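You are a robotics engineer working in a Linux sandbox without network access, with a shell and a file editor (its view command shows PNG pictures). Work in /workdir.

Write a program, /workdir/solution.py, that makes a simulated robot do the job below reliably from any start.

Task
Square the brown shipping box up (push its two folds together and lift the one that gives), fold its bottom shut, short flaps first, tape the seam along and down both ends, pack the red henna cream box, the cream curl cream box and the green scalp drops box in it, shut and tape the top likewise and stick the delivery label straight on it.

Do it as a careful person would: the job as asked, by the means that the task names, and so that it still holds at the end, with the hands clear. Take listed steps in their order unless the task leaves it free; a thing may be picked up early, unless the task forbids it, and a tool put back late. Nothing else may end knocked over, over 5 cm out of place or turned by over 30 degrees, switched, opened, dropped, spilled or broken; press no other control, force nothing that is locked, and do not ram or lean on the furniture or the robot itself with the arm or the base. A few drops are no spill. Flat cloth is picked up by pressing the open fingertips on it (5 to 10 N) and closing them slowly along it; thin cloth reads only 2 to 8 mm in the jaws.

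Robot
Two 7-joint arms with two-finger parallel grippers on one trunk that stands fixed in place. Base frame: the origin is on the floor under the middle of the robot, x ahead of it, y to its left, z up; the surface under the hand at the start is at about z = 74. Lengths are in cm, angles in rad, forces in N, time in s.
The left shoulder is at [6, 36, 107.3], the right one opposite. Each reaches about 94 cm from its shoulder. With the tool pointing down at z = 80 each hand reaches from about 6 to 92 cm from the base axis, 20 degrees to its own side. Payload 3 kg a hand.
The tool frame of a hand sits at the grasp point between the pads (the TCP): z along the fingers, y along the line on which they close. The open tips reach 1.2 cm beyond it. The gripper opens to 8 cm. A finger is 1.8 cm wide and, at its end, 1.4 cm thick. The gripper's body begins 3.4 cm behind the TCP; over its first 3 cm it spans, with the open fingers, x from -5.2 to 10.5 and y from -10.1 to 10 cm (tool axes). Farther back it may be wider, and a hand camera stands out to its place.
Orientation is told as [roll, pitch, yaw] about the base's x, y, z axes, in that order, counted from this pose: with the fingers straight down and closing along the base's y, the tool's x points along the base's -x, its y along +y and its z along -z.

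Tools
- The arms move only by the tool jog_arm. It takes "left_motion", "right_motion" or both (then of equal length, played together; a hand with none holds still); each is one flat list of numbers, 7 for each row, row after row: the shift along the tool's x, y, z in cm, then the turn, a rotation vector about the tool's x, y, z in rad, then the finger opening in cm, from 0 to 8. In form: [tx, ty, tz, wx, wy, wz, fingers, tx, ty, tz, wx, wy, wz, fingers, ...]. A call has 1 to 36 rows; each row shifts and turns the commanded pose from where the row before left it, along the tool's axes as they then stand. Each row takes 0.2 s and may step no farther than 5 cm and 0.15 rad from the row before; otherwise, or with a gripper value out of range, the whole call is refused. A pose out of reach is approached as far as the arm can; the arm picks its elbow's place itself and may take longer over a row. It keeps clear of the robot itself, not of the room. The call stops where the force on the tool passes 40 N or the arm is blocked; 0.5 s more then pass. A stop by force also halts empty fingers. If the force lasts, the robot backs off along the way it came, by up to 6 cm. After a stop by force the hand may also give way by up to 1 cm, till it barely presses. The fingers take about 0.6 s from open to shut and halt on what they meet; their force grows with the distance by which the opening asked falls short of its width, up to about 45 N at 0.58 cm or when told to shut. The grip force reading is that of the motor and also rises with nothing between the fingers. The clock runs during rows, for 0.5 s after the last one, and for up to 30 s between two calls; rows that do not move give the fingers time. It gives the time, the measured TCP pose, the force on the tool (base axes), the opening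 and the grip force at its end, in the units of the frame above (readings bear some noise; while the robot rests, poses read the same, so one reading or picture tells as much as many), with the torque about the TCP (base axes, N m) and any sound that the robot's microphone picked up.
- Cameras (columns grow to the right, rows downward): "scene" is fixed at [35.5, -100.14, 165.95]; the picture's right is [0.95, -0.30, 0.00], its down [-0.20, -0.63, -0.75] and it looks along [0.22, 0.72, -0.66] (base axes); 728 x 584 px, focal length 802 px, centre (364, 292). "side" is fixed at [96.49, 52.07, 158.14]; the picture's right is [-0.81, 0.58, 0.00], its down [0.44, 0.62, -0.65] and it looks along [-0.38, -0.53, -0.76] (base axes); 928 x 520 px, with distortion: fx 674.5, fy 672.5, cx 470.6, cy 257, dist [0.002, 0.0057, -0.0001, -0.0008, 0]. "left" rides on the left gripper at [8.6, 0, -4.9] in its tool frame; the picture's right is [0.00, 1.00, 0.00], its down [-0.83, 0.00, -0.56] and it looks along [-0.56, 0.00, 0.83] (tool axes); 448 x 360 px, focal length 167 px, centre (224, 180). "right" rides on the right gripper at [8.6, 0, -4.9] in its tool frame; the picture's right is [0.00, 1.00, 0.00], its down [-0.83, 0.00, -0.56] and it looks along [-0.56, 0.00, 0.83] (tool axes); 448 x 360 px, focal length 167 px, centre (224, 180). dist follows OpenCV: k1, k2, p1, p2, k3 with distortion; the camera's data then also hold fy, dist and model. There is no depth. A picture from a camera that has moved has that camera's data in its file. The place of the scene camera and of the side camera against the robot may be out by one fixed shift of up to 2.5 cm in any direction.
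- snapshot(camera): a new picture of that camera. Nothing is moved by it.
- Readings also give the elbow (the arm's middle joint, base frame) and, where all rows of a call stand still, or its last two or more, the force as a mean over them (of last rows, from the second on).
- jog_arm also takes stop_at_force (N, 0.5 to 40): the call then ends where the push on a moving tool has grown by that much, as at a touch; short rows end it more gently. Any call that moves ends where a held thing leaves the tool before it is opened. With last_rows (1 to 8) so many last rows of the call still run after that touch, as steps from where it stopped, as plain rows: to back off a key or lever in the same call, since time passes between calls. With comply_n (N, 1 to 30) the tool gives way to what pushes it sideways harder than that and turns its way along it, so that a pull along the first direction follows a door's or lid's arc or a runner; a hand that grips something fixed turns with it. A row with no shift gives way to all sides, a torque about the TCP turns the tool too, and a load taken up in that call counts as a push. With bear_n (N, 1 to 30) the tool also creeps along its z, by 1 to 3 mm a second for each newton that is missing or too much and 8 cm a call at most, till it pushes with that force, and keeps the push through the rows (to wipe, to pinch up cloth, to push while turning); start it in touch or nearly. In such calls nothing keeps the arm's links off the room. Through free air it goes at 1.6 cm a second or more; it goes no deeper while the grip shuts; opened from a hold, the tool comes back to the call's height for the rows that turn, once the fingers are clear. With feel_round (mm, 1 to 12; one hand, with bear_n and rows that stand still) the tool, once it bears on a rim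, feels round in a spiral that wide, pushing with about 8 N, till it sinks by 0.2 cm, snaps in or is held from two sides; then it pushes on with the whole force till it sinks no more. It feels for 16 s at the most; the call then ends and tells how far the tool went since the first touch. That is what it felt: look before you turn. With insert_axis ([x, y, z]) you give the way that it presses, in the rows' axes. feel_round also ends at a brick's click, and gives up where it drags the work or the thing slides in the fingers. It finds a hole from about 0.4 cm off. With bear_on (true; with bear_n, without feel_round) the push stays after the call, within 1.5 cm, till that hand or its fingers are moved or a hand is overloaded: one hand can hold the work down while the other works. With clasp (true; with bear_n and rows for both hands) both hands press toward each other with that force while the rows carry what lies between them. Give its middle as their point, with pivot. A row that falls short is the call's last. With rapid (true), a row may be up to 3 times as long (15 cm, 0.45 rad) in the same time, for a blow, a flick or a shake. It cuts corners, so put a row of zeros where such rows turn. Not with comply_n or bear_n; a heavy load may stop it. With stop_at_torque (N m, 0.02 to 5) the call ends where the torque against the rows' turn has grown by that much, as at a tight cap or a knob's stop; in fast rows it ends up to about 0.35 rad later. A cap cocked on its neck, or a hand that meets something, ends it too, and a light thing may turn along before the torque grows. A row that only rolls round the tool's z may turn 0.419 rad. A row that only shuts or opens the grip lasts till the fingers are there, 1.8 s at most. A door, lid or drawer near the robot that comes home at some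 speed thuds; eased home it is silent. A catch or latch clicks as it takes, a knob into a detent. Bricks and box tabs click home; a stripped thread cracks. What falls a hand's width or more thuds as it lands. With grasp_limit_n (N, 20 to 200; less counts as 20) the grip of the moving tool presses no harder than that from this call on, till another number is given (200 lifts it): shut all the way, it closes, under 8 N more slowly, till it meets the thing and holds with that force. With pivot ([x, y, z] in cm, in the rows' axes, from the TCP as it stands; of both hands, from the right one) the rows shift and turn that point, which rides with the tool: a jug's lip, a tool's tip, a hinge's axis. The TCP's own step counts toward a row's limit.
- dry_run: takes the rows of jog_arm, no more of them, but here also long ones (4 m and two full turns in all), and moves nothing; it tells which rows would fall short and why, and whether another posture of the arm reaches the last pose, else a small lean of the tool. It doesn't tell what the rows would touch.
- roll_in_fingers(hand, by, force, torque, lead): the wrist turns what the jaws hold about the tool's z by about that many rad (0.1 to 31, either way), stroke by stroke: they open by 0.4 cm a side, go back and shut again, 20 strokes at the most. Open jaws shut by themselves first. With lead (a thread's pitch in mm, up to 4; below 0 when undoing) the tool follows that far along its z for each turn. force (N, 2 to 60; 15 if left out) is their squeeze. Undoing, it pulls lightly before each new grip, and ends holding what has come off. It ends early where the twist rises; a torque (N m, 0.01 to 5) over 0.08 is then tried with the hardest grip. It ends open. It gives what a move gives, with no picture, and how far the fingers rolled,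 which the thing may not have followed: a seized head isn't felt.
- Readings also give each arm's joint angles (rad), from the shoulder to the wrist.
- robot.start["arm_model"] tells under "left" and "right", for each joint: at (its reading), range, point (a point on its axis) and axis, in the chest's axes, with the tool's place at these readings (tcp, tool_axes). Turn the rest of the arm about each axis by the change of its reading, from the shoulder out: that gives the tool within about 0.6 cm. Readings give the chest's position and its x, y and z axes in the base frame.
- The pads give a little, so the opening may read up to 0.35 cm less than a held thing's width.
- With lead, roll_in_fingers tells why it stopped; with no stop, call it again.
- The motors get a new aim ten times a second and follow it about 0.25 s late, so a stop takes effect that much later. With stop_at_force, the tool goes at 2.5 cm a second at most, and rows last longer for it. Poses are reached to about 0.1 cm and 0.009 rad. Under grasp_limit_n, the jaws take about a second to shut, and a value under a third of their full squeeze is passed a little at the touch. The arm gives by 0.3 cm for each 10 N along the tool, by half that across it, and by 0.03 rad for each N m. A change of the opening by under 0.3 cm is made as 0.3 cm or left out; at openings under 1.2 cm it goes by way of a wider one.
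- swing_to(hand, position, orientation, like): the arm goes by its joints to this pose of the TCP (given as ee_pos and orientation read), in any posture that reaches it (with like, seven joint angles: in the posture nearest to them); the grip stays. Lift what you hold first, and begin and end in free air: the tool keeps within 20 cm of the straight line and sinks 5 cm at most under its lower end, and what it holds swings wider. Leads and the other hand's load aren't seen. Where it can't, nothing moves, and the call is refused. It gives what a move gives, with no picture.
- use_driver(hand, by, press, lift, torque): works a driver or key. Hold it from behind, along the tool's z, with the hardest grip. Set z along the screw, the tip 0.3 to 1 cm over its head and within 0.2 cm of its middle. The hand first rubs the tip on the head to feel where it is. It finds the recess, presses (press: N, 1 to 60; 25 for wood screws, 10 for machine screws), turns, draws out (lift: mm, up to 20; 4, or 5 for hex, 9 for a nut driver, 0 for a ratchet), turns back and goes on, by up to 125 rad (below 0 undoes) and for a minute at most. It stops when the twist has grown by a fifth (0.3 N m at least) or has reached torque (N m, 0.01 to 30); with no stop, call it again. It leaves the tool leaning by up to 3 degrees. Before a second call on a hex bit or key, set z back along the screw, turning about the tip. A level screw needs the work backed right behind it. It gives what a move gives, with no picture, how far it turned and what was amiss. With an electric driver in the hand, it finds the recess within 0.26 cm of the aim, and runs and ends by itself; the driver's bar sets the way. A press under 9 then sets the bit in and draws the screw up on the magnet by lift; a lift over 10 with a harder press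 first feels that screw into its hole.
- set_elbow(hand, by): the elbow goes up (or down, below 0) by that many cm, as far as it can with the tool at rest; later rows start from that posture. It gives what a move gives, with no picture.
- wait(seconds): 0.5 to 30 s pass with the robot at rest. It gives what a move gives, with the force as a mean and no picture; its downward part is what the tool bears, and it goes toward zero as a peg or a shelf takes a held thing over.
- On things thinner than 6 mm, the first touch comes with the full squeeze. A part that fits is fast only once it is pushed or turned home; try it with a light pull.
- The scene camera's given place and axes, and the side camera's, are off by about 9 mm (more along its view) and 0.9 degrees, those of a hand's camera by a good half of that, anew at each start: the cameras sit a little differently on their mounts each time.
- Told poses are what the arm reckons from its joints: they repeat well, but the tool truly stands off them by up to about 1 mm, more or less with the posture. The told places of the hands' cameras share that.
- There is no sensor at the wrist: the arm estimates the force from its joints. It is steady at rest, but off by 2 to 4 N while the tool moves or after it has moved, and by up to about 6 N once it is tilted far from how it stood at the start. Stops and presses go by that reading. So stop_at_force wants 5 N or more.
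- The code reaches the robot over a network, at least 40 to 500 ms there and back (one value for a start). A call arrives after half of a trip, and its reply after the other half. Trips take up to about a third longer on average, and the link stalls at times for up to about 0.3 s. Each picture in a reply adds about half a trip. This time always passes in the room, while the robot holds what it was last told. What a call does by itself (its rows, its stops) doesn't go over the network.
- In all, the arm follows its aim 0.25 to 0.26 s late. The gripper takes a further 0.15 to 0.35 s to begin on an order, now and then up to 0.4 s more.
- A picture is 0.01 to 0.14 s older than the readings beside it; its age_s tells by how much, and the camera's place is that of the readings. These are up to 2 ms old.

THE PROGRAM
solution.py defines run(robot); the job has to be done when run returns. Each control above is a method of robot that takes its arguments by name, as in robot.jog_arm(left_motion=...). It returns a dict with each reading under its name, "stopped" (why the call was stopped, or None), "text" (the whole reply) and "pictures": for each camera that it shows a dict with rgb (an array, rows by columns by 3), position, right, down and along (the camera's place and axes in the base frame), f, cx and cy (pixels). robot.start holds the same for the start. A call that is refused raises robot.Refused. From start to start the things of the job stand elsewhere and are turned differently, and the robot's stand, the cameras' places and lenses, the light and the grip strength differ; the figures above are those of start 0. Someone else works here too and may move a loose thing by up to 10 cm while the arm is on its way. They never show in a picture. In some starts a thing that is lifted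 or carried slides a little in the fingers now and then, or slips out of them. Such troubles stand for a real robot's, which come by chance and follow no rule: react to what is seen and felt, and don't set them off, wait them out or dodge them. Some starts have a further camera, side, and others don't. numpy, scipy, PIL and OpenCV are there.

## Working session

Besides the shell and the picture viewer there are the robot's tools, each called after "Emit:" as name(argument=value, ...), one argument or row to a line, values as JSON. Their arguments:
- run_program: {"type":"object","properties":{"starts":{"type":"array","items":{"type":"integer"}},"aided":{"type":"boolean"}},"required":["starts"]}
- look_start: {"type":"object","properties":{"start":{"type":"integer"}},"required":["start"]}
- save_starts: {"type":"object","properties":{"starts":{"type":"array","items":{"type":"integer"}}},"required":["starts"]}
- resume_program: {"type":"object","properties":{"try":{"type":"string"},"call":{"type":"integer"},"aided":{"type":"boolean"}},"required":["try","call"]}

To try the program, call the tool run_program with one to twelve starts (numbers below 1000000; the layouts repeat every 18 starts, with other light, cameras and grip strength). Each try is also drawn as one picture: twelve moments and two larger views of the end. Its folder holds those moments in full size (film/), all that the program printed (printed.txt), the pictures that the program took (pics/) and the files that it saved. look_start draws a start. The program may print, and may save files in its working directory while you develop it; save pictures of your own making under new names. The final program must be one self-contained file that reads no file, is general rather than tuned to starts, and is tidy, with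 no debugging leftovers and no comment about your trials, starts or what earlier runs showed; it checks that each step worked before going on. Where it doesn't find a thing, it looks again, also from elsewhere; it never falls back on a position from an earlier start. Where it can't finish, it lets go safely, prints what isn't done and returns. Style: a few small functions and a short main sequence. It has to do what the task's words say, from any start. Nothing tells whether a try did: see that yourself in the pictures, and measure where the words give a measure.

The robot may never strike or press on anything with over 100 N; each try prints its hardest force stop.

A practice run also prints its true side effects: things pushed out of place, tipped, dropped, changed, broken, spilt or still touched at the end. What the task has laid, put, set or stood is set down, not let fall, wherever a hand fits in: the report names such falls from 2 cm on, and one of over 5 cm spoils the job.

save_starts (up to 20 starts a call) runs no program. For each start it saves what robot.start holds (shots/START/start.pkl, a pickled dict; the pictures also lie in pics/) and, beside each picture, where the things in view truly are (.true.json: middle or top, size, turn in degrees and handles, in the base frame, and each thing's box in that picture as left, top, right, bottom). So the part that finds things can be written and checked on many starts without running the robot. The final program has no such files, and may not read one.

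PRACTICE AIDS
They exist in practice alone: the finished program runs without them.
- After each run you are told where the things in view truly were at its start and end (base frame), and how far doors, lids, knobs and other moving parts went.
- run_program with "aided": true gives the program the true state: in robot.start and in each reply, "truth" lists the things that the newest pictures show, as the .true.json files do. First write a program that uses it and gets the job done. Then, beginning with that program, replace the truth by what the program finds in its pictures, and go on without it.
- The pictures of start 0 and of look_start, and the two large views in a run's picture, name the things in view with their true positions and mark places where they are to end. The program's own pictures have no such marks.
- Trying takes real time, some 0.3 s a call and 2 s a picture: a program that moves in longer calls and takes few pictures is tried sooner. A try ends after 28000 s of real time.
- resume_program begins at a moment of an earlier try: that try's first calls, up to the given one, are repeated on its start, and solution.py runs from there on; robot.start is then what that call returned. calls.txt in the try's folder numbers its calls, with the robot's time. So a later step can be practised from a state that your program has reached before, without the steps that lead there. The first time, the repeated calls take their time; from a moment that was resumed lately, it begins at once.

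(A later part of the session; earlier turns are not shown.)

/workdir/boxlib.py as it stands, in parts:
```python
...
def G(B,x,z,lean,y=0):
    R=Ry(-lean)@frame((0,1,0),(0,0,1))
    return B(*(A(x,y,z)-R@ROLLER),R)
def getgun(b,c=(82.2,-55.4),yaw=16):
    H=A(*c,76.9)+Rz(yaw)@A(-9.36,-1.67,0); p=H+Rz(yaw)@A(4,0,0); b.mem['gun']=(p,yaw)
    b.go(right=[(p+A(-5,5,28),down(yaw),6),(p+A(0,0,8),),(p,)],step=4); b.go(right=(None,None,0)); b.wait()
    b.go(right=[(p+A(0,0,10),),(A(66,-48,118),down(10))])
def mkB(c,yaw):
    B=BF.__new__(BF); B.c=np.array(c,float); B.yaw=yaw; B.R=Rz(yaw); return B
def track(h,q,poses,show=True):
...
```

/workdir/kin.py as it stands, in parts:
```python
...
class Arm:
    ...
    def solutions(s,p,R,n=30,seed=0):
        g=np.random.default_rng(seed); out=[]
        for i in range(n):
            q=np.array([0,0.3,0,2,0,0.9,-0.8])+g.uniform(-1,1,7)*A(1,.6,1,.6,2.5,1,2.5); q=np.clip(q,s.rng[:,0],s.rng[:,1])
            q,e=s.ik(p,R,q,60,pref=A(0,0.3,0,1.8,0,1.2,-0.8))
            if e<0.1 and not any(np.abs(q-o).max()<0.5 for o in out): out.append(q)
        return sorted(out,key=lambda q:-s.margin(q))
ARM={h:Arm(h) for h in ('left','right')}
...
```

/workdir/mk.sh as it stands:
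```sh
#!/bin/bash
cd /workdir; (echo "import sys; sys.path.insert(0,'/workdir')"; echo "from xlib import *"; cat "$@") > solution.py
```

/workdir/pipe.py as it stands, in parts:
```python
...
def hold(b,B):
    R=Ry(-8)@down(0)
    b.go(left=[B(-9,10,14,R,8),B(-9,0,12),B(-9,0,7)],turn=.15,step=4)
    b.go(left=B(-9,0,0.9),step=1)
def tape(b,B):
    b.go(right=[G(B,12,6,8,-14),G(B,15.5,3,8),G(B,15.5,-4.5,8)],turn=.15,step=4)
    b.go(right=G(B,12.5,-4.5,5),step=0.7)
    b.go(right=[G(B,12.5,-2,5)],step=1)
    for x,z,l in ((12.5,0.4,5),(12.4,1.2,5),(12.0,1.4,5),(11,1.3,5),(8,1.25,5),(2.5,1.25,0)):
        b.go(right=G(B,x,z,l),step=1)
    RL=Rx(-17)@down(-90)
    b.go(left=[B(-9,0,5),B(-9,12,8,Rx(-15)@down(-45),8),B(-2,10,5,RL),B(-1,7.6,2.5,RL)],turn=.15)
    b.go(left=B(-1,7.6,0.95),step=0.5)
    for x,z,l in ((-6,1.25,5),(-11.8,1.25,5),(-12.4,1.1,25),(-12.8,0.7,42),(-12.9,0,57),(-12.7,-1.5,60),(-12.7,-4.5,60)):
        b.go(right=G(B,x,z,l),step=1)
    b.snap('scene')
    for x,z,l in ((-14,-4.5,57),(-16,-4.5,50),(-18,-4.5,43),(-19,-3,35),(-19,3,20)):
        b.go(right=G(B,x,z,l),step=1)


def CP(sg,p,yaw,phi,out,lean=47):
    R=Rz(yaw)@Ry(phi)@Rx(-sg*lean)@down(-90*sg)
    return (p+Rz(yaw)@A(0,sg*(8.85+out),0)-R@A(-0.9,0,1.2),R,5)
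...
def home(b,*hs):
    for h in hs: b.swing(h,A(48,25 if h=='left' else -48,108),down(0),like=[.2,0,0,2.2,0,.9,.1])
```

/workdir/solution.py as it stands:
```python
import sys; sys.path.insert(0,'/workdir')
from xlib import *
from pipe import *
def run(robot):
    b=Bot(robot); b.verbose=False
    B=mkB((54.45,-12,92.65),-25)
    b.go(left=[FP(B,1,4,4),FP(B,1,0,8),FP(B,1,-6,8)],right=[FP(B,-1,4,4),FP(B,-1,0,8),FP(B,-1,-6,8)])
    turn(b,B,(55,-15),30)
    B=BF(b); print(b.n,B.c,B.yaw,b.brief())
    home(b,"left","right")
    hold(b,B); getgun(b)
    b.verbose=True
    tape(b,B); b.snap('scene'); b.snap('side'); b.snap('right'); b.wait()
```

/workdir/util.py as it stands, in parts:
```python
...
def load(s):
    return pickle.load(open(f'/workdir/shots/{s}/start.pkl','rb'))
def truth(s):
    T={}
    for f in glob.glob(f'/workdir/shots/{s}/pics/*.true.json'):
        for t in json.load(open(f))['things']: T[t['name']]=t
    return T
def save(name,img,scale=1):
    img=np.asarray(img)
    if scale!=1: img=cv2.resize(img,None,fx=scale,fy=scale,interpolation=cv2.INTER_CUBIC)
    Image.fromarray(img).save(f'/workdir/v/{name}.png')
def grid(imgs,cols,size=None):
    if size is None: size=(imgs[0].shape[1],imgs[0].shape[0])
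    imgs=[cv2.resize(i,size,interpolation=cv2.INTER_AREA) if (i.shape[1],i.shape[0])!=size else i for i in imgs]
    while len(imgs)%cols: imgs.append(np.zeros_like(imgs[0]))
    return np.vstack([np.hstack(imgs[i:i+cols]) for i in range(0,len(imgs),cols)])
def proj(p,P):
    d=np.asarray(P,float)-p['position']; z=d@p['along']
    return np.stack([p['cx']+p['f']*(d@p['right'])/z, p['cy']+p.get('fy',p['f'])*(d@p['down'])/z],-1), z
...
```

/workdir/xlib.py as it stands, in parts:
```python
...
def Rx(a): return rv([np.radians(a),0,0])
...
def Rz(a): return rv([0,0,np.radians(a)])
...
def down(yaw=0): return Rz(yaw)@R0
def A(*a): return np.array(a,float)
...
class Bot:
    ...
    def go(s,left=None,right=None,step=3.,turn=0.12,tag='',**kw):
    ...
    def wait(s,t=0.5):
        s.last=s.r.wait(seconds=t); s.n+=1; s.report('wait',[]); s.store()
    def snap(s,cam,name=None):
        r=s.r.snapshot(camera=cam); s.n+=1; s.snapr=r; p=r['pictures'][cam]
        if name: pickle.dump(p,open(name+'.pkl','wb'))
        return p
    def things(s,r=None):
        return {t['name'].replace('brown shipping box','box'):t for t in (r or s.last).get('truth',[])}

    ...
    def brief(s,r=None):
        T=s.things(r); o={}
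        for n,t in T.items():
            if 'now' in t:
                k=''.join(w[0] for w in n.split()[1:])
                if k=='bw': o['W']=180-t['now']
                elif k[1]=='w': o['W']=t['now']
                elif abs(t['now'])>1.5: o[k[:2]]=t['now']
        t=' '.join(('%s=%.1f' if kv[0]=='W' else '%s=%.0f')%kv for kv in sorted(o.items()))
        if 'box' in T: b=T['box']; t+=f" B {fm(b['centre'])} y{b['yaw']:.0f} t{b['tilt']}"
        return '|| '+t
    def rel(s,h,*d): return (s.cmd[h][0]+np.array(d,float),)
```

View /workdir/v/a.png

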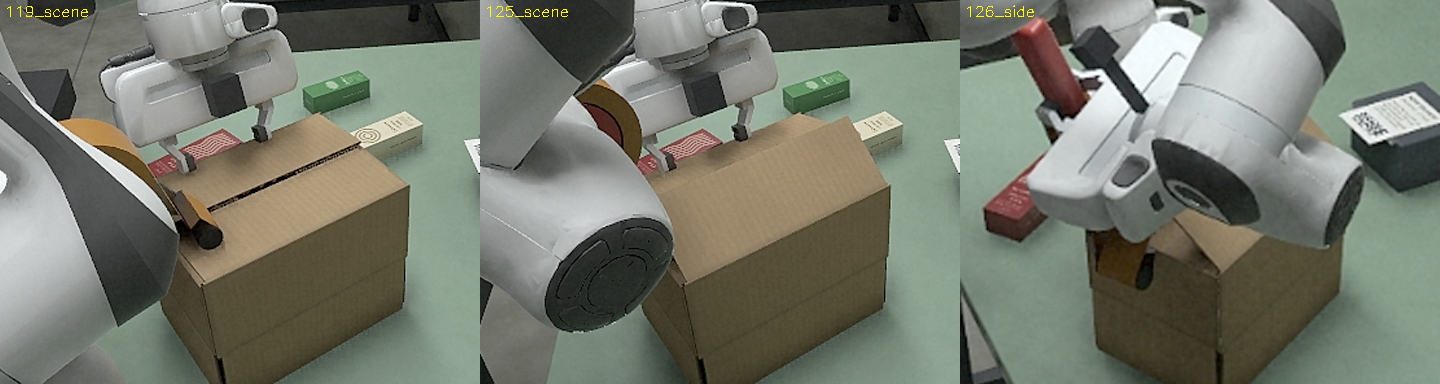

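```bash
cd /workdir
cat > e1.py <<'E'
from pipe import *
def run(robot):
    b=Bot(robot); b.tq=1
    B=mkB((53.4,-16,92.65),30)
    for x in (13.5,12.8,12.2,11.6):
        b.go(right=[G(B,x,-4.5,5)]*4,step=0.7)
    b.go(right=[G(B,11.6,-2,5)],step=1)
    for x,z,l in ((11.6,0,5),(11.7,1.0,5),(11.5,1.4,7),(10,1.4,10),(2.5,1.4,5)):
        b.go(right=G(B,x,z,l),step=1)
    b.snap('scene'); b.tq=0
    RL=Rx(-17)@down(-90)
    b.go(left=[B(-9,0,5),B(-9,12,8,Rx(-15)@down(-45),8),B(-2,10,5,RL),B(-1,7.6,2.5,RL)],turn=.15)
    b.go(left=B(-1,7.6,0.95),step=0.5); b.tq=1
    for x,z,l in ((-6,1.4,8),(-12.4,1.4,8),(-13.2,1.15,10),(-13.5,0.7,18),(-13.4,0.2,32),(-13.1,-.3,48),(-12.8,-1.2,60),(-12.7,-4.5,60)):
        b.go(right=G(B,x,z,l),step=1)
    b.snap('scene'); b.snap('side')
    for x,z,l in ((-14,-4.5,57),(-16,-4.5,50),(-18,-4.5,43),(-19,-3,35),(-19,3,20)):
        b.go(right=G(B,x,z,l),step=1)
    b.snap('scene'); b.snap('side'); b.wait()
E
sed -i "s/return '|| '+t/return '|| '+t if t!=getattr(s,'lastb','') and not setattr(s,'lastb',t) else ''/" xlib.py; ./mk.sh e1.py
```

```text
(no output)
```

Emit:
resume_program(
  try="035_start5",
  call=71,
  aided=true,
)

```text
start 5: the program ran to its end; ended at 212 s after 31 calls; force stops 0; side effects: order carton back bottom is still touched; order gun is still touched; picture: runs/036_start5/film.png
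truly, at the start (base frame, cm): brown shipping box middle [61.1, -17.3, 74.2], turned -90.0 degrees; red henna cream box middle [50.0, 9.5, 75.8], turned 6.0 degrees; brown shipping box inside top [56.6, -17.3, 82.8], turned -90.0 degrees; cream curl cream box middle [69.6, 15.2, 75.9], turned 118.0 degrees; green scalp drops box middle [64.3, 30.7, 75.8], turned 115.0 degrees; delivery label middle [85.9, 1.9, 81.5], turned -88.0 degrees; brown shipping box left bottom flap middle [52.0, -13.9, 74.9], turned to 0.0 degrees (shut 90.0, open 0.0); brown shipping box front bottom flap middle [51.7, -17.4, 74.2], turned to 0.0 degrees (shut 90.0, open 0.0); brown shipping box left wall middle [61.0, -13.8, 74.9], turned to 2.0 degrees (shut 90.0, open 0.0); brown shipping box back bottom flap middle [51.8, -34.4, 75.2], turned to 0.0 degrees (shut 90.0, open 0.0); brown shipping box left top flap middle [70.0, -13.7, 74.9], turned to 0.0 degrees (shut 90.0, open 0.0); brown shipping box back wall middle [61.2, -34.3, 75.2], turned to 178.0 degrees (shut 90.0, open 0.0); brown shipping box front top flap middle [70.5, -17.2, 74.2], turned to 0.0 degrees (shut 90.0, open 0.0); brown shipping box right bottom flap middle [52.2, -37.9, 74.5], turned to -0.0 degrees (shut 90.0, open 0.0); brown shipping box right wall middle [61.2, -37.8, 74.5], turned to 2.0 degrees (shut 90.0, open 0.0); brown shipping box back top flap middle [70.6, -34.2, 75.2], turned to 0.0 degrees (shut 90.0, open 0.0)
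truly, at the end (base frame, cm): brown shipping box middle [58.0, -23.5, 87.6], turned 30.0 degrees; red henna cream box middle [41.7, 13.4, 75.8], turned -53.0 degrees; cream curl cream box middle [69.6, 15.2, 75.9], turned 118.0 degrees; green scalp drops box middle [64.3, 30.7, 75.8], turned 115.0 degrees; delivery label middle [85.9, 1.9, 81.5], turned -88.0 degrees; brown shipping box back bottom flap middle [51.5, -12.0, 94.0], turned to 73.2 degrees (shut 90.0, open 0.0); brown shipping box back wall middle [49.4, -8.4, 87.6], turned to 90.4 degrees (shut 90.0, open 0.0); red tape gun middle [37.4, -26.2, 110.4], turned 11.0 degrees; brown shipping box left bottom flap middle [46.9, -19.9, 92.4], turned to 88.7 degrees (shut 90.0, open 0.0); brown shipping box front bottom flap middle [56.3, -20.6, 95.3], turned to 53.1 degrees (shut 90.0, open 0.0); brown shipping box left wall middle [43.2, -22.1, 87.6], turned to 89.6 degrees (shut 90.0, open 0.0); brown shipping box left top flap middle [43.2, -22.1, 78.7], turned to -0.0 degrees (shut 90.0, open 0.0); brown shipping box right top flap middle [64.3, -9.9, 78.7], turned to -0.0 degrees (shut 90.0, open 0.0); brown shipping box front top flap middle [58.0, -23.5, 78.3], turned to 1.4 degrees (shut 90.0, open 0.0)
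truly, parts that move: brown shipping box left bottom flap turns from 90 (shut) to 0 (open) degrees: 0 at the start, 0 to 90 on the way, 88.7 at the end; brown shipping box front bottom flap turns from 90 (shut) to 0 (open) degrees: 0 at the start, 0 to 90.3 on the way, 53.1 at the end; brown shipping box left wall turns from 90 (shut) to 0 (open) degrees: 2 at the start, 2 to 92.1 on the way, 89.6 at the end; brown shipping box back bottom flap turns from 90 (shut) to 0 (open) degrees: 0 at the start, 0 to 90.3 on the way, 73.2 at the end; brown shipping box left top flap turns from 90 (shut) to 0 (open) degrees: 0 at the start, 0 to 0 on the way, -0 at the end; brown shipping box back wall turns from 90 (shut) to 0 (open) degrees: 178 at the start, 87.9 to 178 on the way, 90.4 at the end; brown shipping box front top flap turns from 90 (shut) to 0 (open) degrees: 0 at the start, 0 to 1.8 on the way, 1.4 at the end; brown shipping box right bottom flap turns from 90 (shut) to 0 (open) degrees: -0 at the start, -0 to 93 on the way, 88.9 at the end
 F 5,2,-7 g2.2 T 1.43,-1.04,-0.43  || W=87.7 bb=90 fb=90 lb=90 rb=90 B 57.4,-23.7,87.7 y30 t90
#75  |r 65.2,-9.3,108.0 e 0.3,0,0.1 a2 F 5,3,-7 g2.2 T 1.53,-1.03,-0.41  || W=87.7 bb=90 fb=90 lb=90 rb=90 B 57.3,-23.7,87.7 y30 t90
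#76  |r 65.2,-9.3,110.4 e 0.2,0,0.1 a2 F 5,2,-9 g2.2 T 1.41,-0.96,-0.58  || W=87.7 bb=90 fb=90 lb=90 rb=90 B 57.3,-23.8,87.8 y30 t90
#77  |r 65.1,-9.3,112.4 e 0.2,0.1,0.1 a2 F 4,2,-10 g2.2 T 1.41,-0.73,-0.52  
#78  |r 65.2,-9.3,113.5 e 0.2,0,0.1 a1 F 2,-0,-4 g2.2 T 1.11,-0.47,-0.50  || W=87.7 bb=90 fb=90 lb=90 rb=90 B 57.4,-23.7,87.6 y30 t90
#79  |r 64.4,-9.8,113.8 e 0.2,0,0 a1 F 1,0,-7 g2.2 T 0.86,-0.16,-0.46  
#80  |r 62.1,-10.9,114.2 e 0.1,0.1,0.3 a1 F 1,-0,0 g2.2 T 0.91,-0.06,-0.38  
#81  |r 57.1,-13.8,114.1 e 0.1,0.1,0.3 a1 F 2,1,3 g2.2 T 0.84,0.11,-0.31  
#83  |l 48.6,-9.9,95.1 e -0.2,0,0 a0 F 0,-2,2 g8.0  || W=87.7 bb=87 fb=90 lb=90 rb=90 B 57.4,-23.6,87.6 y30 t90
#84  |l 48.7,-10.0,94.3 e -0.1,-0.1,0.7 a0 F -2,-2,15 g7.9  || W=87.7 bb=87 fb=90 lb=90 rb=90 B 57.4,-23.8,87.6 y30 t90
#85  |r 48.9,-18.6,114.1 e 0.1,0.1,0.3 a1 F 2,2,3 g2.2 T 1.05,01,-0.22  || W=87.7 bb=86 fb=90 ft=2 lb=90 rb=90 B 57.4,-23.8,87.6 y30 t90
#86  |r 43.3,-21.8,114.1 e 0.1,0.1,0.3 a1 F 2,0,4 g2.2 T 1.07,-0.10,-0.38  
#87  |r 42.0,-22.6,113.5 e 0,0,0 a0 F -1,-2,-6 g2.2 T 0.61,0.22,-0.32  || W=88.2 bb=76 fb=76 ft=2 lb=89 rb=89 B 57.6,-23.8,87.6 y30 t90
#88  |r 39.3,-24.1,112.8 e 0,0,-0.1 a0 F -1,-2,-4 g2.2 T 0.77,0.30,-0.44  || W=88.2 bb=73 fb=78 ft=2 lb=89 rb=89 B 57.6,-23.8,87.6 y30 t90
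#89  |r 35.3,-26.4,111.1 e 0,0.1,-0.1 a1 F -1,-1,-6 g2.2 T 0.61,0.28,-0.25  || W=88.5 bb=73 fb=78 ft=2 lb=89 rb=89 B 57.7,-23.7,87.6 y30 t90
#90  |r 31.5,-28.7,107.7 e 0,0,-0.2 a1 F -1,-1,-7 g2.2 T 0.58,0.37,-0.22  || W=90.6 bb=73 fb=53 ft=2 lb=89 rb=89 B 58.2,-23.4,87.6 y30 t90
#91  |r 29.1,-30.0,104.0 e 0,0,-0.2 a1 F -1,-2,-8 g2.2 T 0.51,0.74,-0.18  || W=92.1 bb=73 fb=53 lb=89 rb=89 B 58.6,-23.2,87.6 y30 t90
#92  |r 29.2,-30.0,100.7 e -0.1,0,-0.2 a1 F -4,-4,-6 g2.2 T 0.19,0.80,-0.12  
#95  |r 28.8,-30.2,101.4 e 0.1,0,-0.2 a0 F 0,-1,-9 g2.2 T 0.62,0.37,-0.50  || W=89.7 bb=73 fb=53 lb=89 B 58.0,-23.5,87.6 y30 t90
#96  |r 28.5,-30.3,103.2 e 0,0,-0.1 a0 F -1,0,-9 g2.2 T 0.65,0.25,-0.56  
#97  |r 28.4,-30.4,104.6 e 0,0,-0.2 a0 F 1,-1,-10 g2.2 T 0.76,0.14,-0.42  
#98  |r 29.7,-29.7,107.4 e 0,0,-0.2 a1 F 0,-1,-9 g2.2 T 0.78,0.15,-0.36  
#99  |r 34.0,-27.2,115.1 e 0,0,-0.1 a0 F 1,-2,-10 g2.2 T 0.65,0.15,-0.52  || W=89.6 bb=73 fb=53 lb=89 B 58.0,-23.5,87.6 y30 t90
#102 wait
```

```bash
cd /workdir; head -5 runs/036_start5/printed.txt | cut -c1-150; for r in 024 025 026 027 028; do echo == $r; tail -n +4 runs/${r}_start5/solution.py | grep -v snap | cut -c1-170; grep -B3 -m1 heard runs/${r}_start5/printed.txt | sed 's/||.*//' | cut -c1-170; done
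```

```text
resumed state at call 71
#72  |r 66.7,-8.4,107.8 e 0.1,0,0 a0 F 0,-2,-7 g2.2 T 0.48,-0.16,-0.34  || W=87.7 bb=90 fb=90 lb=90 rb=90 B 57.4,-23.6,87.6 y30 t90
#73  |r 66.2,-8.7,108.0 e 0.2,0.1,0.1 a1 F 3,2,-8 g2.2 T 1.13,-0.31,-0.28  || W=87.7 bb=90 fb=90 lb=90 rb=90 B 57.4,-23.6,87.7 y30 t90
#74  |r 65.7,-9.0,107.9 e 0.3,0.1,0.1 a2 F 5,2,-7 g2.2 T 1.43,-1.04,-0.43  || W=87.7 bb=90 fb=90 lb=90 rb=90 B 57.4,-23.7,87.7 y30 t90
#75  |r 65.2,-9.3,108.0 e 0.3,0,0.1 a2 F 5,3,-7 g2.2 T 1.53,-1.03,-0.41  || W=87.7 bb=90 fb=90 lb=90 rb=90 B 57.3,-23.7,87.7 y30 t90
== 024
def run(robot):
    b=Bot(robot)
    B=BF(b); print(B.c,B.yaw); b.mem['B']=B.c,B.yaw
    b.go(left=b.rel('left',0,0,-0.35),step=0.3)
    getgun(b)
    b.go(right=[(A(72,-38,122),G(B,0,0,0)[1]),G(B,17,4,0),G(B,15,-5,0)])
    b.go(right=G(B,12.5,-5,0),stop_at_force=6); b.wait()
== 025
def run(robot):
    b=Bot(robot)
    B=BF(b); print(B.c,B.yaw)
    b.go(right=G(B,12.6,-5,0),step=0.5); print([l for l in b.last['text'].split('\n') if 'torque' in l])
    for x,z,l in ((12.6,-2.5,0),(12.6,0,0),(12.5,0.8,0),(11.8,1.15,0),(9.5,1.15,-5),(7,1.15,-10),(5,1.15,-15)):
        b.go(right=G(B,x,z,l),step=0.7)
    print(b.things().keys())
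[56.2  -8.7  92.65] -13.0
#82  |r 71.9,-12.5,107.3 e 0.1,-0.2,0.1 a2 F 4,-1,-6 g2.2  
['left_ft_torque: [0.07, 0.09, -0.22]', 'right_ft_torque: [0.37, -0.91, -0.2]']
#83  |r 71.9,-12.4,109.7 e 0.1,-0.1,0.1 a2 F 4,-0,-5 g2.2 heard: rip 
== 026
def run(robot):
    b=Bot(robot); b.tq=1
    B=BF(b); print(B.c,B.yaw)
    for x,z,l in ((13,-5,0),(13,-2,0),(13,0.6,0),(12.9,1.3,0),(12.5,1.7,0),(11.8,1.7,0),(11,1.45,0),(10,1.3,-3),(8,1.25,-8),(6,1.25,-14),(4.5,1.25,-20)):
        b.go(right=G(B,x,z,l),step=0.7)
        if b.last['right_finger_gap']>2.4: break
#85  |r 72.1,-12.4,113.5 e 0,0,0 a0 F 0,1,-5 g2.2 T 0.60,-0.28,-0.43  
#86  |r 71.7,-12.2,113.9 e 0,0.1,0.1 a0 F 1,1,-4 g2.2 T 0.57,-0.16,-0.21  
#87  |r 71.0,-12.0,114.0 e -0.1,0.1,0.1 a0 F 1,3,-2 g2.2 T 0.57,-0.39,-0.06  
#88  |r 70.2,-11.9,113.9 e 0,0,0.3 a0 F 2,2,3 g2.2 T 0.61,-0.27,01 heard: rip 
== 027
def run(robot):
    b=Bot(robot); b.tq=1
    B=BF(b); print(B.c,B.yaw)
    RL=Rx(-30)@down(-90)
    b.go(left=[B(-6.5,0,5),B(-8,12,10,Rx(-15)@down(-45),0),B(-3,10,5,RL),B(-3,7.4,2.5,RL)])
    b.go(left=B(-3,7.4,-0.5),stop_at_force=12)
    for x,z,l in ((0,1.25,-10),(-6,1.25,8),(-11.5,1.25,25),(-12.6,1.2,30),(-13,0.7,33),(-12.9,0,36),(-12.7,-1.5,38),(-12.7,-3,38),(-12.7,-4.5,38)):
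        b.go(right=G(B,x,z,l),step=1)
        if b.last['right_finger_gap']>2.5: break
#95  |l 55.0,-0.9,95.6 e 0.1,-0.2,0.4 a1 F -1,-1,1 g0.0 T 0.22,-0.06,0.09  
#96  |l 55.0,-1.0,94.4 e 0.1,-0.2,2.3 a0 F -0,-2,2 g0.0 T 0.27,03,0.25 stopped in row 1 (left hand): F changed by as much as was asked 
#97  |r 62.7,-10.1,112.9 e 0,0.1,0.3 a1 F -0,2,-4 g2.2 T 0.48,-0.09,-0.19  
#98  |r 51.0,-7.3,114.2 e 0,0.1,0.5 a1 F -0,2,-4 g2.2 T 0.59,-0.10,-0.29 heard: snap, rip, rip 
== 028
def run(robot):
    b=Bot(robot); b.tq=1
    B=BF(b); print(B.c,B.yaw)
    RL=Rx(-30)@down(-90)
    b.go(left=[B(-6.5,0,5),B(-8,12,10,Rx(-15)@down(-45),0),B(-1,10,5,RL),B(-1,7.2,2.5,RL)])
    b.go(left=B(-1,7.2,1.1),step=0.5)
    for x,z,l in ((0,1.25,-10),(-6,1.25,8),(-11.5,1.25,25),(-12.6,1.2,32),(-13,0.7,38),(-12.9,0,42),(-12.7,-1.5,45),(-12.7,-3,45),(-12.7,-4,45)):
        b.go(right=G(B,x,z,l),step=1)
        if b.last['right_finger_gap']>2.5: break
    for x,z,l in ((-14.5,-4,42),(-16,-4,35),(-17.5,-4,28),(-19,-4,20),(-21,-3,10)):
        b.go(right=G(B,x,z,l),step=1)
    b.go(right=[G(B,-21,6,0),G(B,-10,8,0,-25)],left=B(-1,10,8))
[56.2  -8.65 92.65] -13.0
#95  |l 56.9,-1.6,95.6 e 0,-0.2,0.5 a1 F -0,-1,1 g0.0 T 0.22,04,0.08  
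#96  |l 56.9,-1.6,94.4 e 0,-0.2,0.6 a1 F -0,-3,7 g0.0 T 0.53,0.16,0.17  
#97  |r 62.7,-10.1,112.8 e -0.1,0.1,0.3 a1 F 0,-0,5 g2.2 T 0.86,0.39,-0.14 heard: rip, rip 
```

```bash
cd /workdir; ls runs/024_start5/pics runs/025_start5/pics runs/036_start5/pics runs/028_start5/pics | grep -v json | tr '\n' ' '; python3 - <<'E'
from util import *
import glob
def crop(f,c,r,w=480):
    p={k:np.array(v) for k,v in json.load(open(f[:-3]+'json')).items()}; i=np.array(Image.open(f).convert('RGB'))
    uv,z=proj(p,np.array(c,float)); h=r*p['f']/z; s=w/2/h
    o=cv2.warpAffine(i,np.array([[s,0,w/2-s*uv[0]],[0,s,w*.4-s*uv[1]]]),(w,int(w*.8)),flags=cv2.INTER_CUBIC)
    o=(255*(o/255.)**0.6).astype('u1'); cv2.putText(o,f[5:8]+' '+f.split('/')[-1],(4,16),0,0.5,(255,255,0),1); return o
ims=[crop(sorted(glob.glob('runs/025_start5/pics/*side.png'))[-1],(66,-11,95),16),crop(sorted(glob.glob('runs/025_start5/pics/*scene.png'))[-1],(66,-11,97),16),crop(sorted(glob.glob('runs/036_start5/pics/*scene.png'))[1],(56,-14,97),16),
 crop('shots/5/pics/'+[f for f in sorted(__import__('os').listdir('shots/5/pics')) if f.endswith('scene.png')][0],(86,-55,77),13),crop(sorted(glob.glob('runs/036_start5/pics/*side.png'))[-1],(38,-25,100),16),crop(sorted(glob.glob('runs/028_start5/pics/*side.png'))[-1],(56,-8,93),18)]
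save('a',grid(ims,3))
E
```

```text
runs/024_start5/pics: 104_right.png 105_side.png 106_scene.png 109_right.png 110_scene.png  runs/025_start5/pics: 123_right.png 124_side.png 125_scene.png 126_left.png  runs/028_start5/pics: 143_scene.png 149_scene.png 152_left.png 153_side.png  runs/036_start5/pics: 112_scene.png 124_scene.png 125_side.png 131_scene.png 132_side.png 
```

View /workdir/v/a.png

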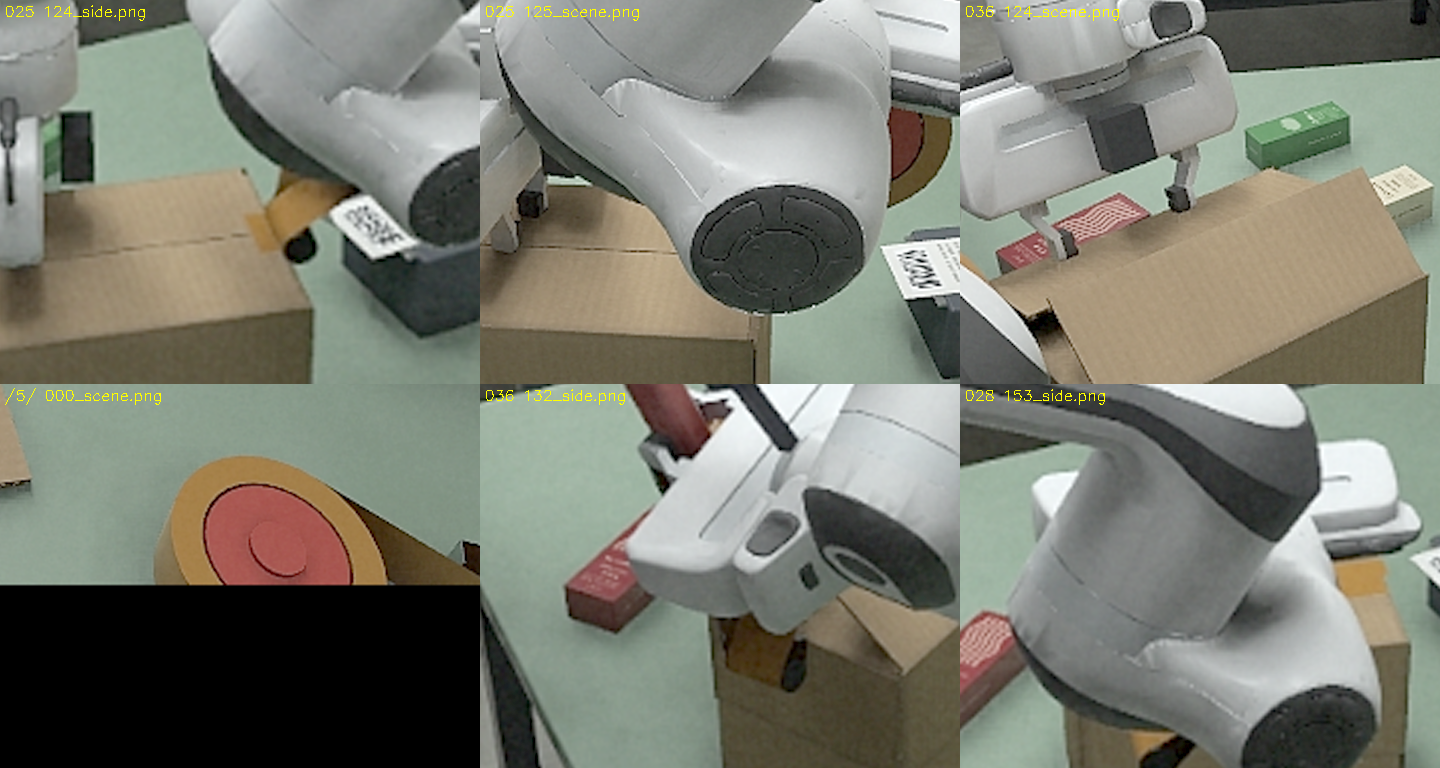

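```bash
cd /workdir; python3 - <<'E'
from util import *
from xlib import *
ims=[]
for s in range(18):
    T=truth(s); g=T.get('red tape gun')
    if not g: continue
    S=load(s); c=A(*g['centre']); H=c+Rz(g['yaw'])@A(-9.36,-1.67,0); head=H+Rz(g['yaw'])@A(21,-1,0)
    for cam in ('scene','side','right'):
        if cam not in S['pictures']: continue
        p=S['pictures'][cam]; uv,z=proj(p,head); h,w=p['rgb'].shape[:2]; r=8*p['f']/z
        if z>0 and r*.6<uv[0]<w-r*.6 and r*.6<uv[1]<h-r*.6:
            sc=180/r; o=cv2.warpAffine(p['rgb'],np.array([[sc,0,180-sc*uv[0]],[0,sc,160-sc*uv[1]]]),(360,320),flags=cv2.INTER_CUBIC)
            o=(255*(o/255.)**0.6).astype('u1'); cv2.putText(o,f"{s} {cam} y{g['yaw']}",(4,16),0,0.5,(255,255,0),1); ims.append((r,o))
ims.sort(key=lambda t:-t[0]); save('a',grid([o for r,o in ims[:8]],4)); print(len(ims))
E
```

```text
2
```

View /workdir/v/a.png

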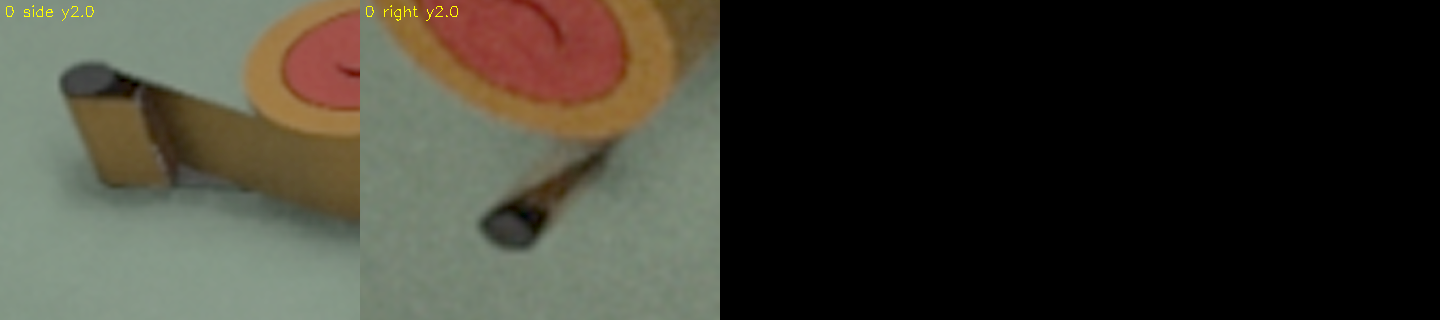

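```bash
cd /workdir; cat > e1.py <<'E'
from pipe import *
def run(robot):
    b=Bot(robot); b.tq=1
    B=mkB((53.4,-16,92.65),30)
    b.snap('right'); b.snap('scene'); print(b.things(b.snapr).get('red tape gun')); b.snap('side'); print(b.things(b.snapr).get('red tape gun'), b.cmd['right'])
    for l in (0,-8,-15):
        b.go(right=[G(B,14.5,-5,l)],step=1)
        b.go(right=[G(B,12.3,-5,l)],step=.5)
        b.go(right=[G(B,12.3,-2,l)],step=.7)
        if 'rip' in b.last['text']: break
    b.snap('right'); b.snap('side'); b.wait()
E
./mk.sh e1.py
```

```text
(no output)
```

Emit:
resume_program(
  try="035_start5",
  call=71,
  aided=true,
)

```text
start 5: the program ran to its end; ended at 174 s after 9 calls; force stops 0; side effects: order carton back bottom is still touched; order carton front bottom is still touched; order gun is still touched; picture: runs/037_start5/film.png
truly, at the start (base frame, cm): brown shipping box middle [61.1, -17.3, 74.2], turned -90.0 degrees; red henna cream box middle [50.0, 9.5, 75.8], turned 6.0 degrees; brown shipping box inside top [56.6, -17.3, 82.8], turned -90.0 degrees; cream curl cream box middle [69.6, 15.2, 75.9], turned 118.0 degrees; green scalp drops box middle [64.3, 30.7, 75.8], turned 115.0 degrees; delivery label middle [85.9, 1.9, 81.5], turned -88.0 degrees; brown shipping box left bottom flap middle [52.0, -13.9, 74.9], turned to 0.0 degrees (shut 90.0, open 0.0); brown shipping box front bottom flap middle [51.7, -17.4, 74.2], turned to 0.0 degrees (shut 90.0, open 0.0); brown shipping box left wall middle [61.0, -13.8, 74.9], turned to 2.0 degrees (shut 90.0, open 0.0); brown shipping box back bottom flap middle [51.8, -34.4, 75.2], turned to 0.0 degrees (shut 90.0, open 0.0); brown shipping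 box left top flap middle [70.0, -13.7, 74.9], turned to 0.0 degrees (shut 90.0, open 0.0); brown shipping box back wall middle [61.2, -34.3, 75.2], turned to 178.0 degrees (shut 90.0, open 0.0); brown shipping box front top flap middle [70.5, -17.2, 74.2], turned to 0.0 degrees (shut 90.0, open 0.0); brown shipping box right bottom flap middle [52.2, -37.9, 74.5], turned to -0.0 degrees (shut 90.0, open 0.0); brown shipping box right wall middle [61.2, -37.8, 74.5], turned to 2.0 degrees (shut 90.0, open 0.0); brown shipping box back top flap middle [70.6, -34.2, 75.2], turned to 0.0 degrees (shut 90.0, open 0.0)
truly, at the end (base frame, cm): brown shipping box middle [57.3, -23.7, 87.7], turned 30.0 degrees; red henna cream box middle [41.7, 13.4, 75.8], turned -53.0 degrees; brown shipping box inside top [53.0, -16.2, 92.2], turned 30.0 degrees; cream curl cream box middle [69.6, 15.2, 75.9], turned 118.0 degrees; green scalp drops box middle [64.3, 30.7, 75.8], turned 115.0 degrees; delivery label middle [85.9, 1.9, 81.5], turned -88.0 degrees; brown shipping box left bottom flap middle [46.5, -20.1, 92.4], turned to 89.7 degrees (shut 90.0, open 0.0); brown shipping box left wall middle [42.7, -22.1, 87.6], turned to 87.7 degrees (shut 90.0, open 0.0); red tape gun middle [69.3, -7.9, 104.7], turned -42.0 degrees; brown shipping box front bottom flap middle [55.1, -20.0, 92.8], turned to 89.7 degrees (shut 90.0, open 0.0); brown shipping box back bottom flap middle [51.3, -12.1, 92.8], turned to 90.0 degrees (shut 90.0, open 0.0); brown shipping box back wall middle [49.2, -8.3, 87.7], turned to 92.3 degrees (shut 90.0, open 0.0); brown shipping box left top flap middle [42.8, -22.0, 78.6], turned to -0.0 degrees (shut 90.0, open 0.0); brown shipping box right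 bottom flap middle [60.0, -12.0, 92.5], turned to 89.7 degrees (shut 90.0, open 0.0); brown shipping box front top flap middle [57.3, -23.6, 78.4], turned to 0.8 degrees (shut 90.0, open 0.0); brown shipping box right wall middle [63.8, -10.0, 87.8], turned to 87.7 degrees (shut 90.0, open 0.0)
truly, parts that move: brown shipping box left bottom flap turns from 90 (shut) to 0 (open) degrees: 0 at the start, 0 to 89.7 on the way, 89.7 at the end; brown shipping box front bottom flap turns from 90 (shut) to 0 (open) degrees: 0 at the start, 0 to 89.9 on the way, 89.7 at the end; brown shipping box left wall turns from 90 (shut) to 0 (open) degrees: 2 at the start, 2 to 87.7 on the way, 87.7 at the end; brown shipping box back bottom flap turns from 90 (shut) to 0 (open) degrees: 0 at the start, 0 to 90 on the way, 90 at the end; brown shipping box left top flap turns from 90 (shut) to 0 (open) degrees: 0 at the start, 0 to 0 on the way, -0 at the end; brown shipping box back wall turns from 90 (shut) to 0 (open) degrees: 178 at the start, 92.3 to 178 on the way, 92.3 at the end; brown shipping box front top flap turns from 90 (shut) to 0 (open) degrees: 0 at the start, 0 to 0.9 on the way, 0.8 at the end; brown shipping box right bottom flap turns from 90 (shut) to 0 (open) degrees: -0 at the start, -0 to 89.7 on the way, 89.7 at the end
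resumed state at call 71
{'name': 'red tape gun', 'centre': [69.6, -14.4, 105.0], 'size': [30.7, 12.5, 5.8], 'yaw': -19.0, 'tilt': 73, 'foot_top_z': [88.5, 121.4], 'handles': [[65.1, -14.4, 113.4]]}
{'name': 'red tape gun', 'centre': [69.6, -14.4, 105.0], 'size': [30.7, 12.5, 5.8], 'yaw': -19.0, 'tilt': 73, 'foot_top_z': [88.5, 121.4], 'handles': [[65.1, -14.4, 113.4]]} (array([ 66.15140565, -14.70299   , 109.91370091]), array([[-0.25320909,  0.77821938, -0.5746823 ],
       [ 0.02782895,  0.59965477,  0.79977479],
       [ 0.96701122,  0.18651744, -0.17349507]]))
#75  |r 69.1,-7.1,107.2 e 0.2,0,0 a1 F -1,-2,-8 g2.2 T 0.73,-0.10,-0.44  || W=87.7 bb=90 fb=90 lb=90 rb=90 B 57.4,-23.6,87.6 y30 t90
#76  |r 67.2,-8.1,107.3 e 0.2,0,0.1 a2 F 6,2,-8 g2.2 T 1.30,-0.67,-0.27  || W=87.7 bb=90 fb=90 lb=90 rb=90 B 57.4,-23.7,87.7 y30 t90
#77  |r 67.2,-8.1,110.2 e 0.2,0.1,0 a2 F 3,1,-9 g2.2 T 1.27,-0.78,-0.56  || W=87.7 bb=90 fb=90 lb=90 rb=90 B 57.3,-23.7,87.7 y30 t90
#80 wait
```

```bash
cd /workdir; python3 - <<'E'
from util import *
import glob
fs=['runs/024_start5/pics/104_right.png','runs/024_start5/pics/109_right.png',sorted(glob.glob('runs/037_start5/pics/*right.png'))[0]]
save('a',grid([np.array(Image.open(f).convert('RGB')) for f in fs],3))
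E
grep -n "" runs/035_start5/calls.txt | sed -n 62,71p | tr '\n' ' '
```

```text
62:62 132.4 s swing_to 63:63 136.2 s swing_to 64:64 140.0 s jog_arm 65:65 142.2 s jog_arm 66:66 146.2 s jog_arm 67:67 148.0 s jog_arm 68:68 149.3 s wait 69:69 153.3 s jog_arm 70:70 155.6 s jog_arm 71:71 163.7 s jog_arm 
```

View /workdir/v/a.png

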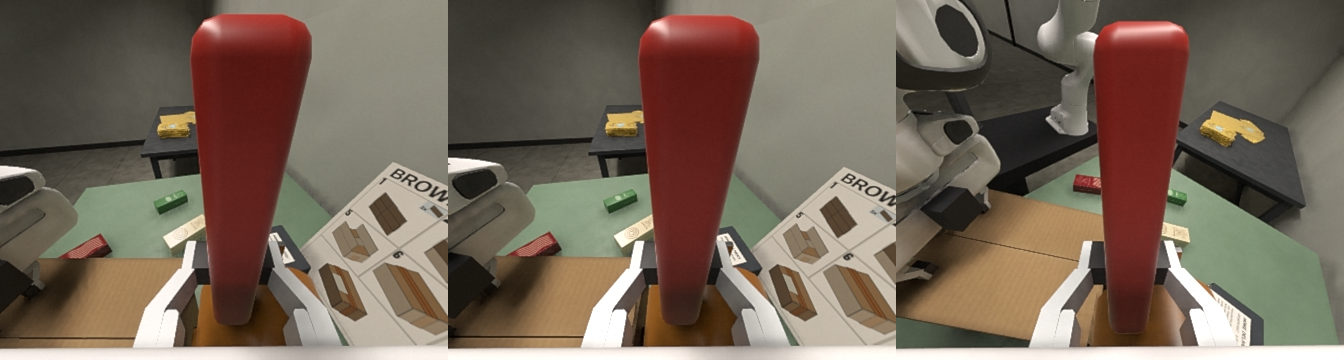

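```bash
cd /workdir
cat > t.py <<'E'
from pipe import *
for rim in (92.65,84.4):
  B=mkB((54,-15.5,rim),30)
  W=[G(B,17,-2,0,-14),G(B,15.5,-5,0),G(B,12.5,1.4,0),G(B,0,1.4,5),G(B,-12.4,1.4,8),G(B,-13,-.3,48),G(B,-12.7,-4.5,60),G(B,-18,-4.5,43),G(B,-19,3,20),G(B,-10,3,0,-22)]
  S=ARM['right'].solutions(W[0][0],W[0][1],14)
  for q in S[:2]:
    print(fm(q,2)); ms,_=track('right',q,W,False); print('   ',fm(ms,2))
  print([fm(w[0],0) for w in W])
E
python3 t.py
```

```text
['79,-17,110', '70,-6,107', '68,-8,114', '55,-15,114', '44,-21,114', '32,-28,108', '30,-29,101', '29,-30,105', '35,-27,115', '59,-38,115']
['79,-17,102', '70,-6,99', '68,-8,105', '55,-15,106', '44,-21,106', '32,-28,100', '30,-29,93', '29,-30,96', '35,-27,107', '59,-38,107']
```

```bash
cd /workdir; cat > t.py <<'E'
from pipe import *
for rim in (92.65,84.4):
  B=mkB((54,-15.5,rim),30)
  W=[(A(58,-52,104),down(0)),G(B,0,0,15,-24),G(B,8,4,20,-10),G(B,15.5,3,18),G(B,15,-5,3),G(B,12,-5,0),G(B,12.5,1.4,0),G(B,0,1.4,5),G(B,-12.4,1.4,8),G(B,-13,-.3,48),G(B,-12.7,-4.5,60),G(B,-18,-4.5,43),G(B,-19,3,20),G(B,-10,3,0,-22),(A(58,-52,104),down(0))]
  ms,_=track('right',ARM['right'].q0,W,False); print('   ',fm(ms,2))
E
python3 t.py
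python3 - <<'E'
s=open('/workdir/pipe.py').read()
a=s.index('def tape'); z=s.index('def CP')
s=s[:a]+'''def tape1(b,B):
    b.go(right=[(A(58,-52,104),down(0)),G(B,0,0,15,-24),G(B,8,4,20,-10),G(B,15.5,3,18),G(B,15,-5,3)],turn=.12,step=3)
    b.snap('right')
    b.go(right=G(B,12.1,-5,0),step=0.7)
    b.go(right=[G(B,12.1,-2,0)],step=1)
    for x,z,l in ((12.1,0,0),(12.1,1.0,0),(11.7,1.4,3),(10,1.4,5),(2.5,1.4,5)):
        b.go(right=G(B,x,z,l),step=1)
    RL=Rx(-17)@down(-90)
    b.go(left=[B(-9,0,5),B(-9,12,8,Rx(-15)@down(-45),8),B(-2,10,5,RL),B(-1,7.6,2.5,RL)],turn=.15)
    b.go(left=B(-1,7.6,0.95),step=0.5)
def tape2(b,B):
    for x,z,l in ((-6,1.4,8),(-12.4,1.4,8),(-13.0,1.15,10),(-13.2,0.7,18),(-13.1,0.2,32),(-12.8,-.3,48),(-12.6,-1.2,60),(-12.5,-5,60)):
        b.go(right=G(B,x,z,l),step=1)
    b.snap('scene'); b.snap('side')
    for x,z,l in ((-14,-5,57),(-16,-5,50),(-18,-5,43),(-19,-3,35),(-19,3,20)):
        b.go(right=G(B,x,z,l),step=1)
'''+s[z:]
open('/workdir/pipe.py','w').write(s)
E
cat > e1.py <<'E'
from pipe import *
def run(robot):
    b=Bot(robot); b.tq=0
    B=mkB((53.4,-16,92.65),30)
    b.snap('right'); b.go(right=b.rel('right',0,0,10)); b.snap('right')
    tape1(b,B); tape2(b,B)
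    b.go(right=[G(B,-10,3,0,-22),(A(58,-52,104),down(0))],left=[B(-1,9,8),B(-12,12,15,down(0))]); b.snap('scene'); b.snap('left'); b.snap('right'); b.wait()
E
sed -i 's/b.go(right=\[(p+A(0,0,10),),(A(66,-48,118),down(10))\])/b.go(right=(p+A(0,0,10),))/' boxlib.py; ./mk.sh e1.py
```

```text
    0.91,0.76,1.00,1.12,0.87,0.94,0.95,1.15,0.78,0.46,0.41,0.39,0.55,0.74,0.91
    0.91,0.83,1.06,1.02,0.74,0.81,0.90,1.15,0.76,0.46,0.45,0.40,0.51,0.81,0.91
```

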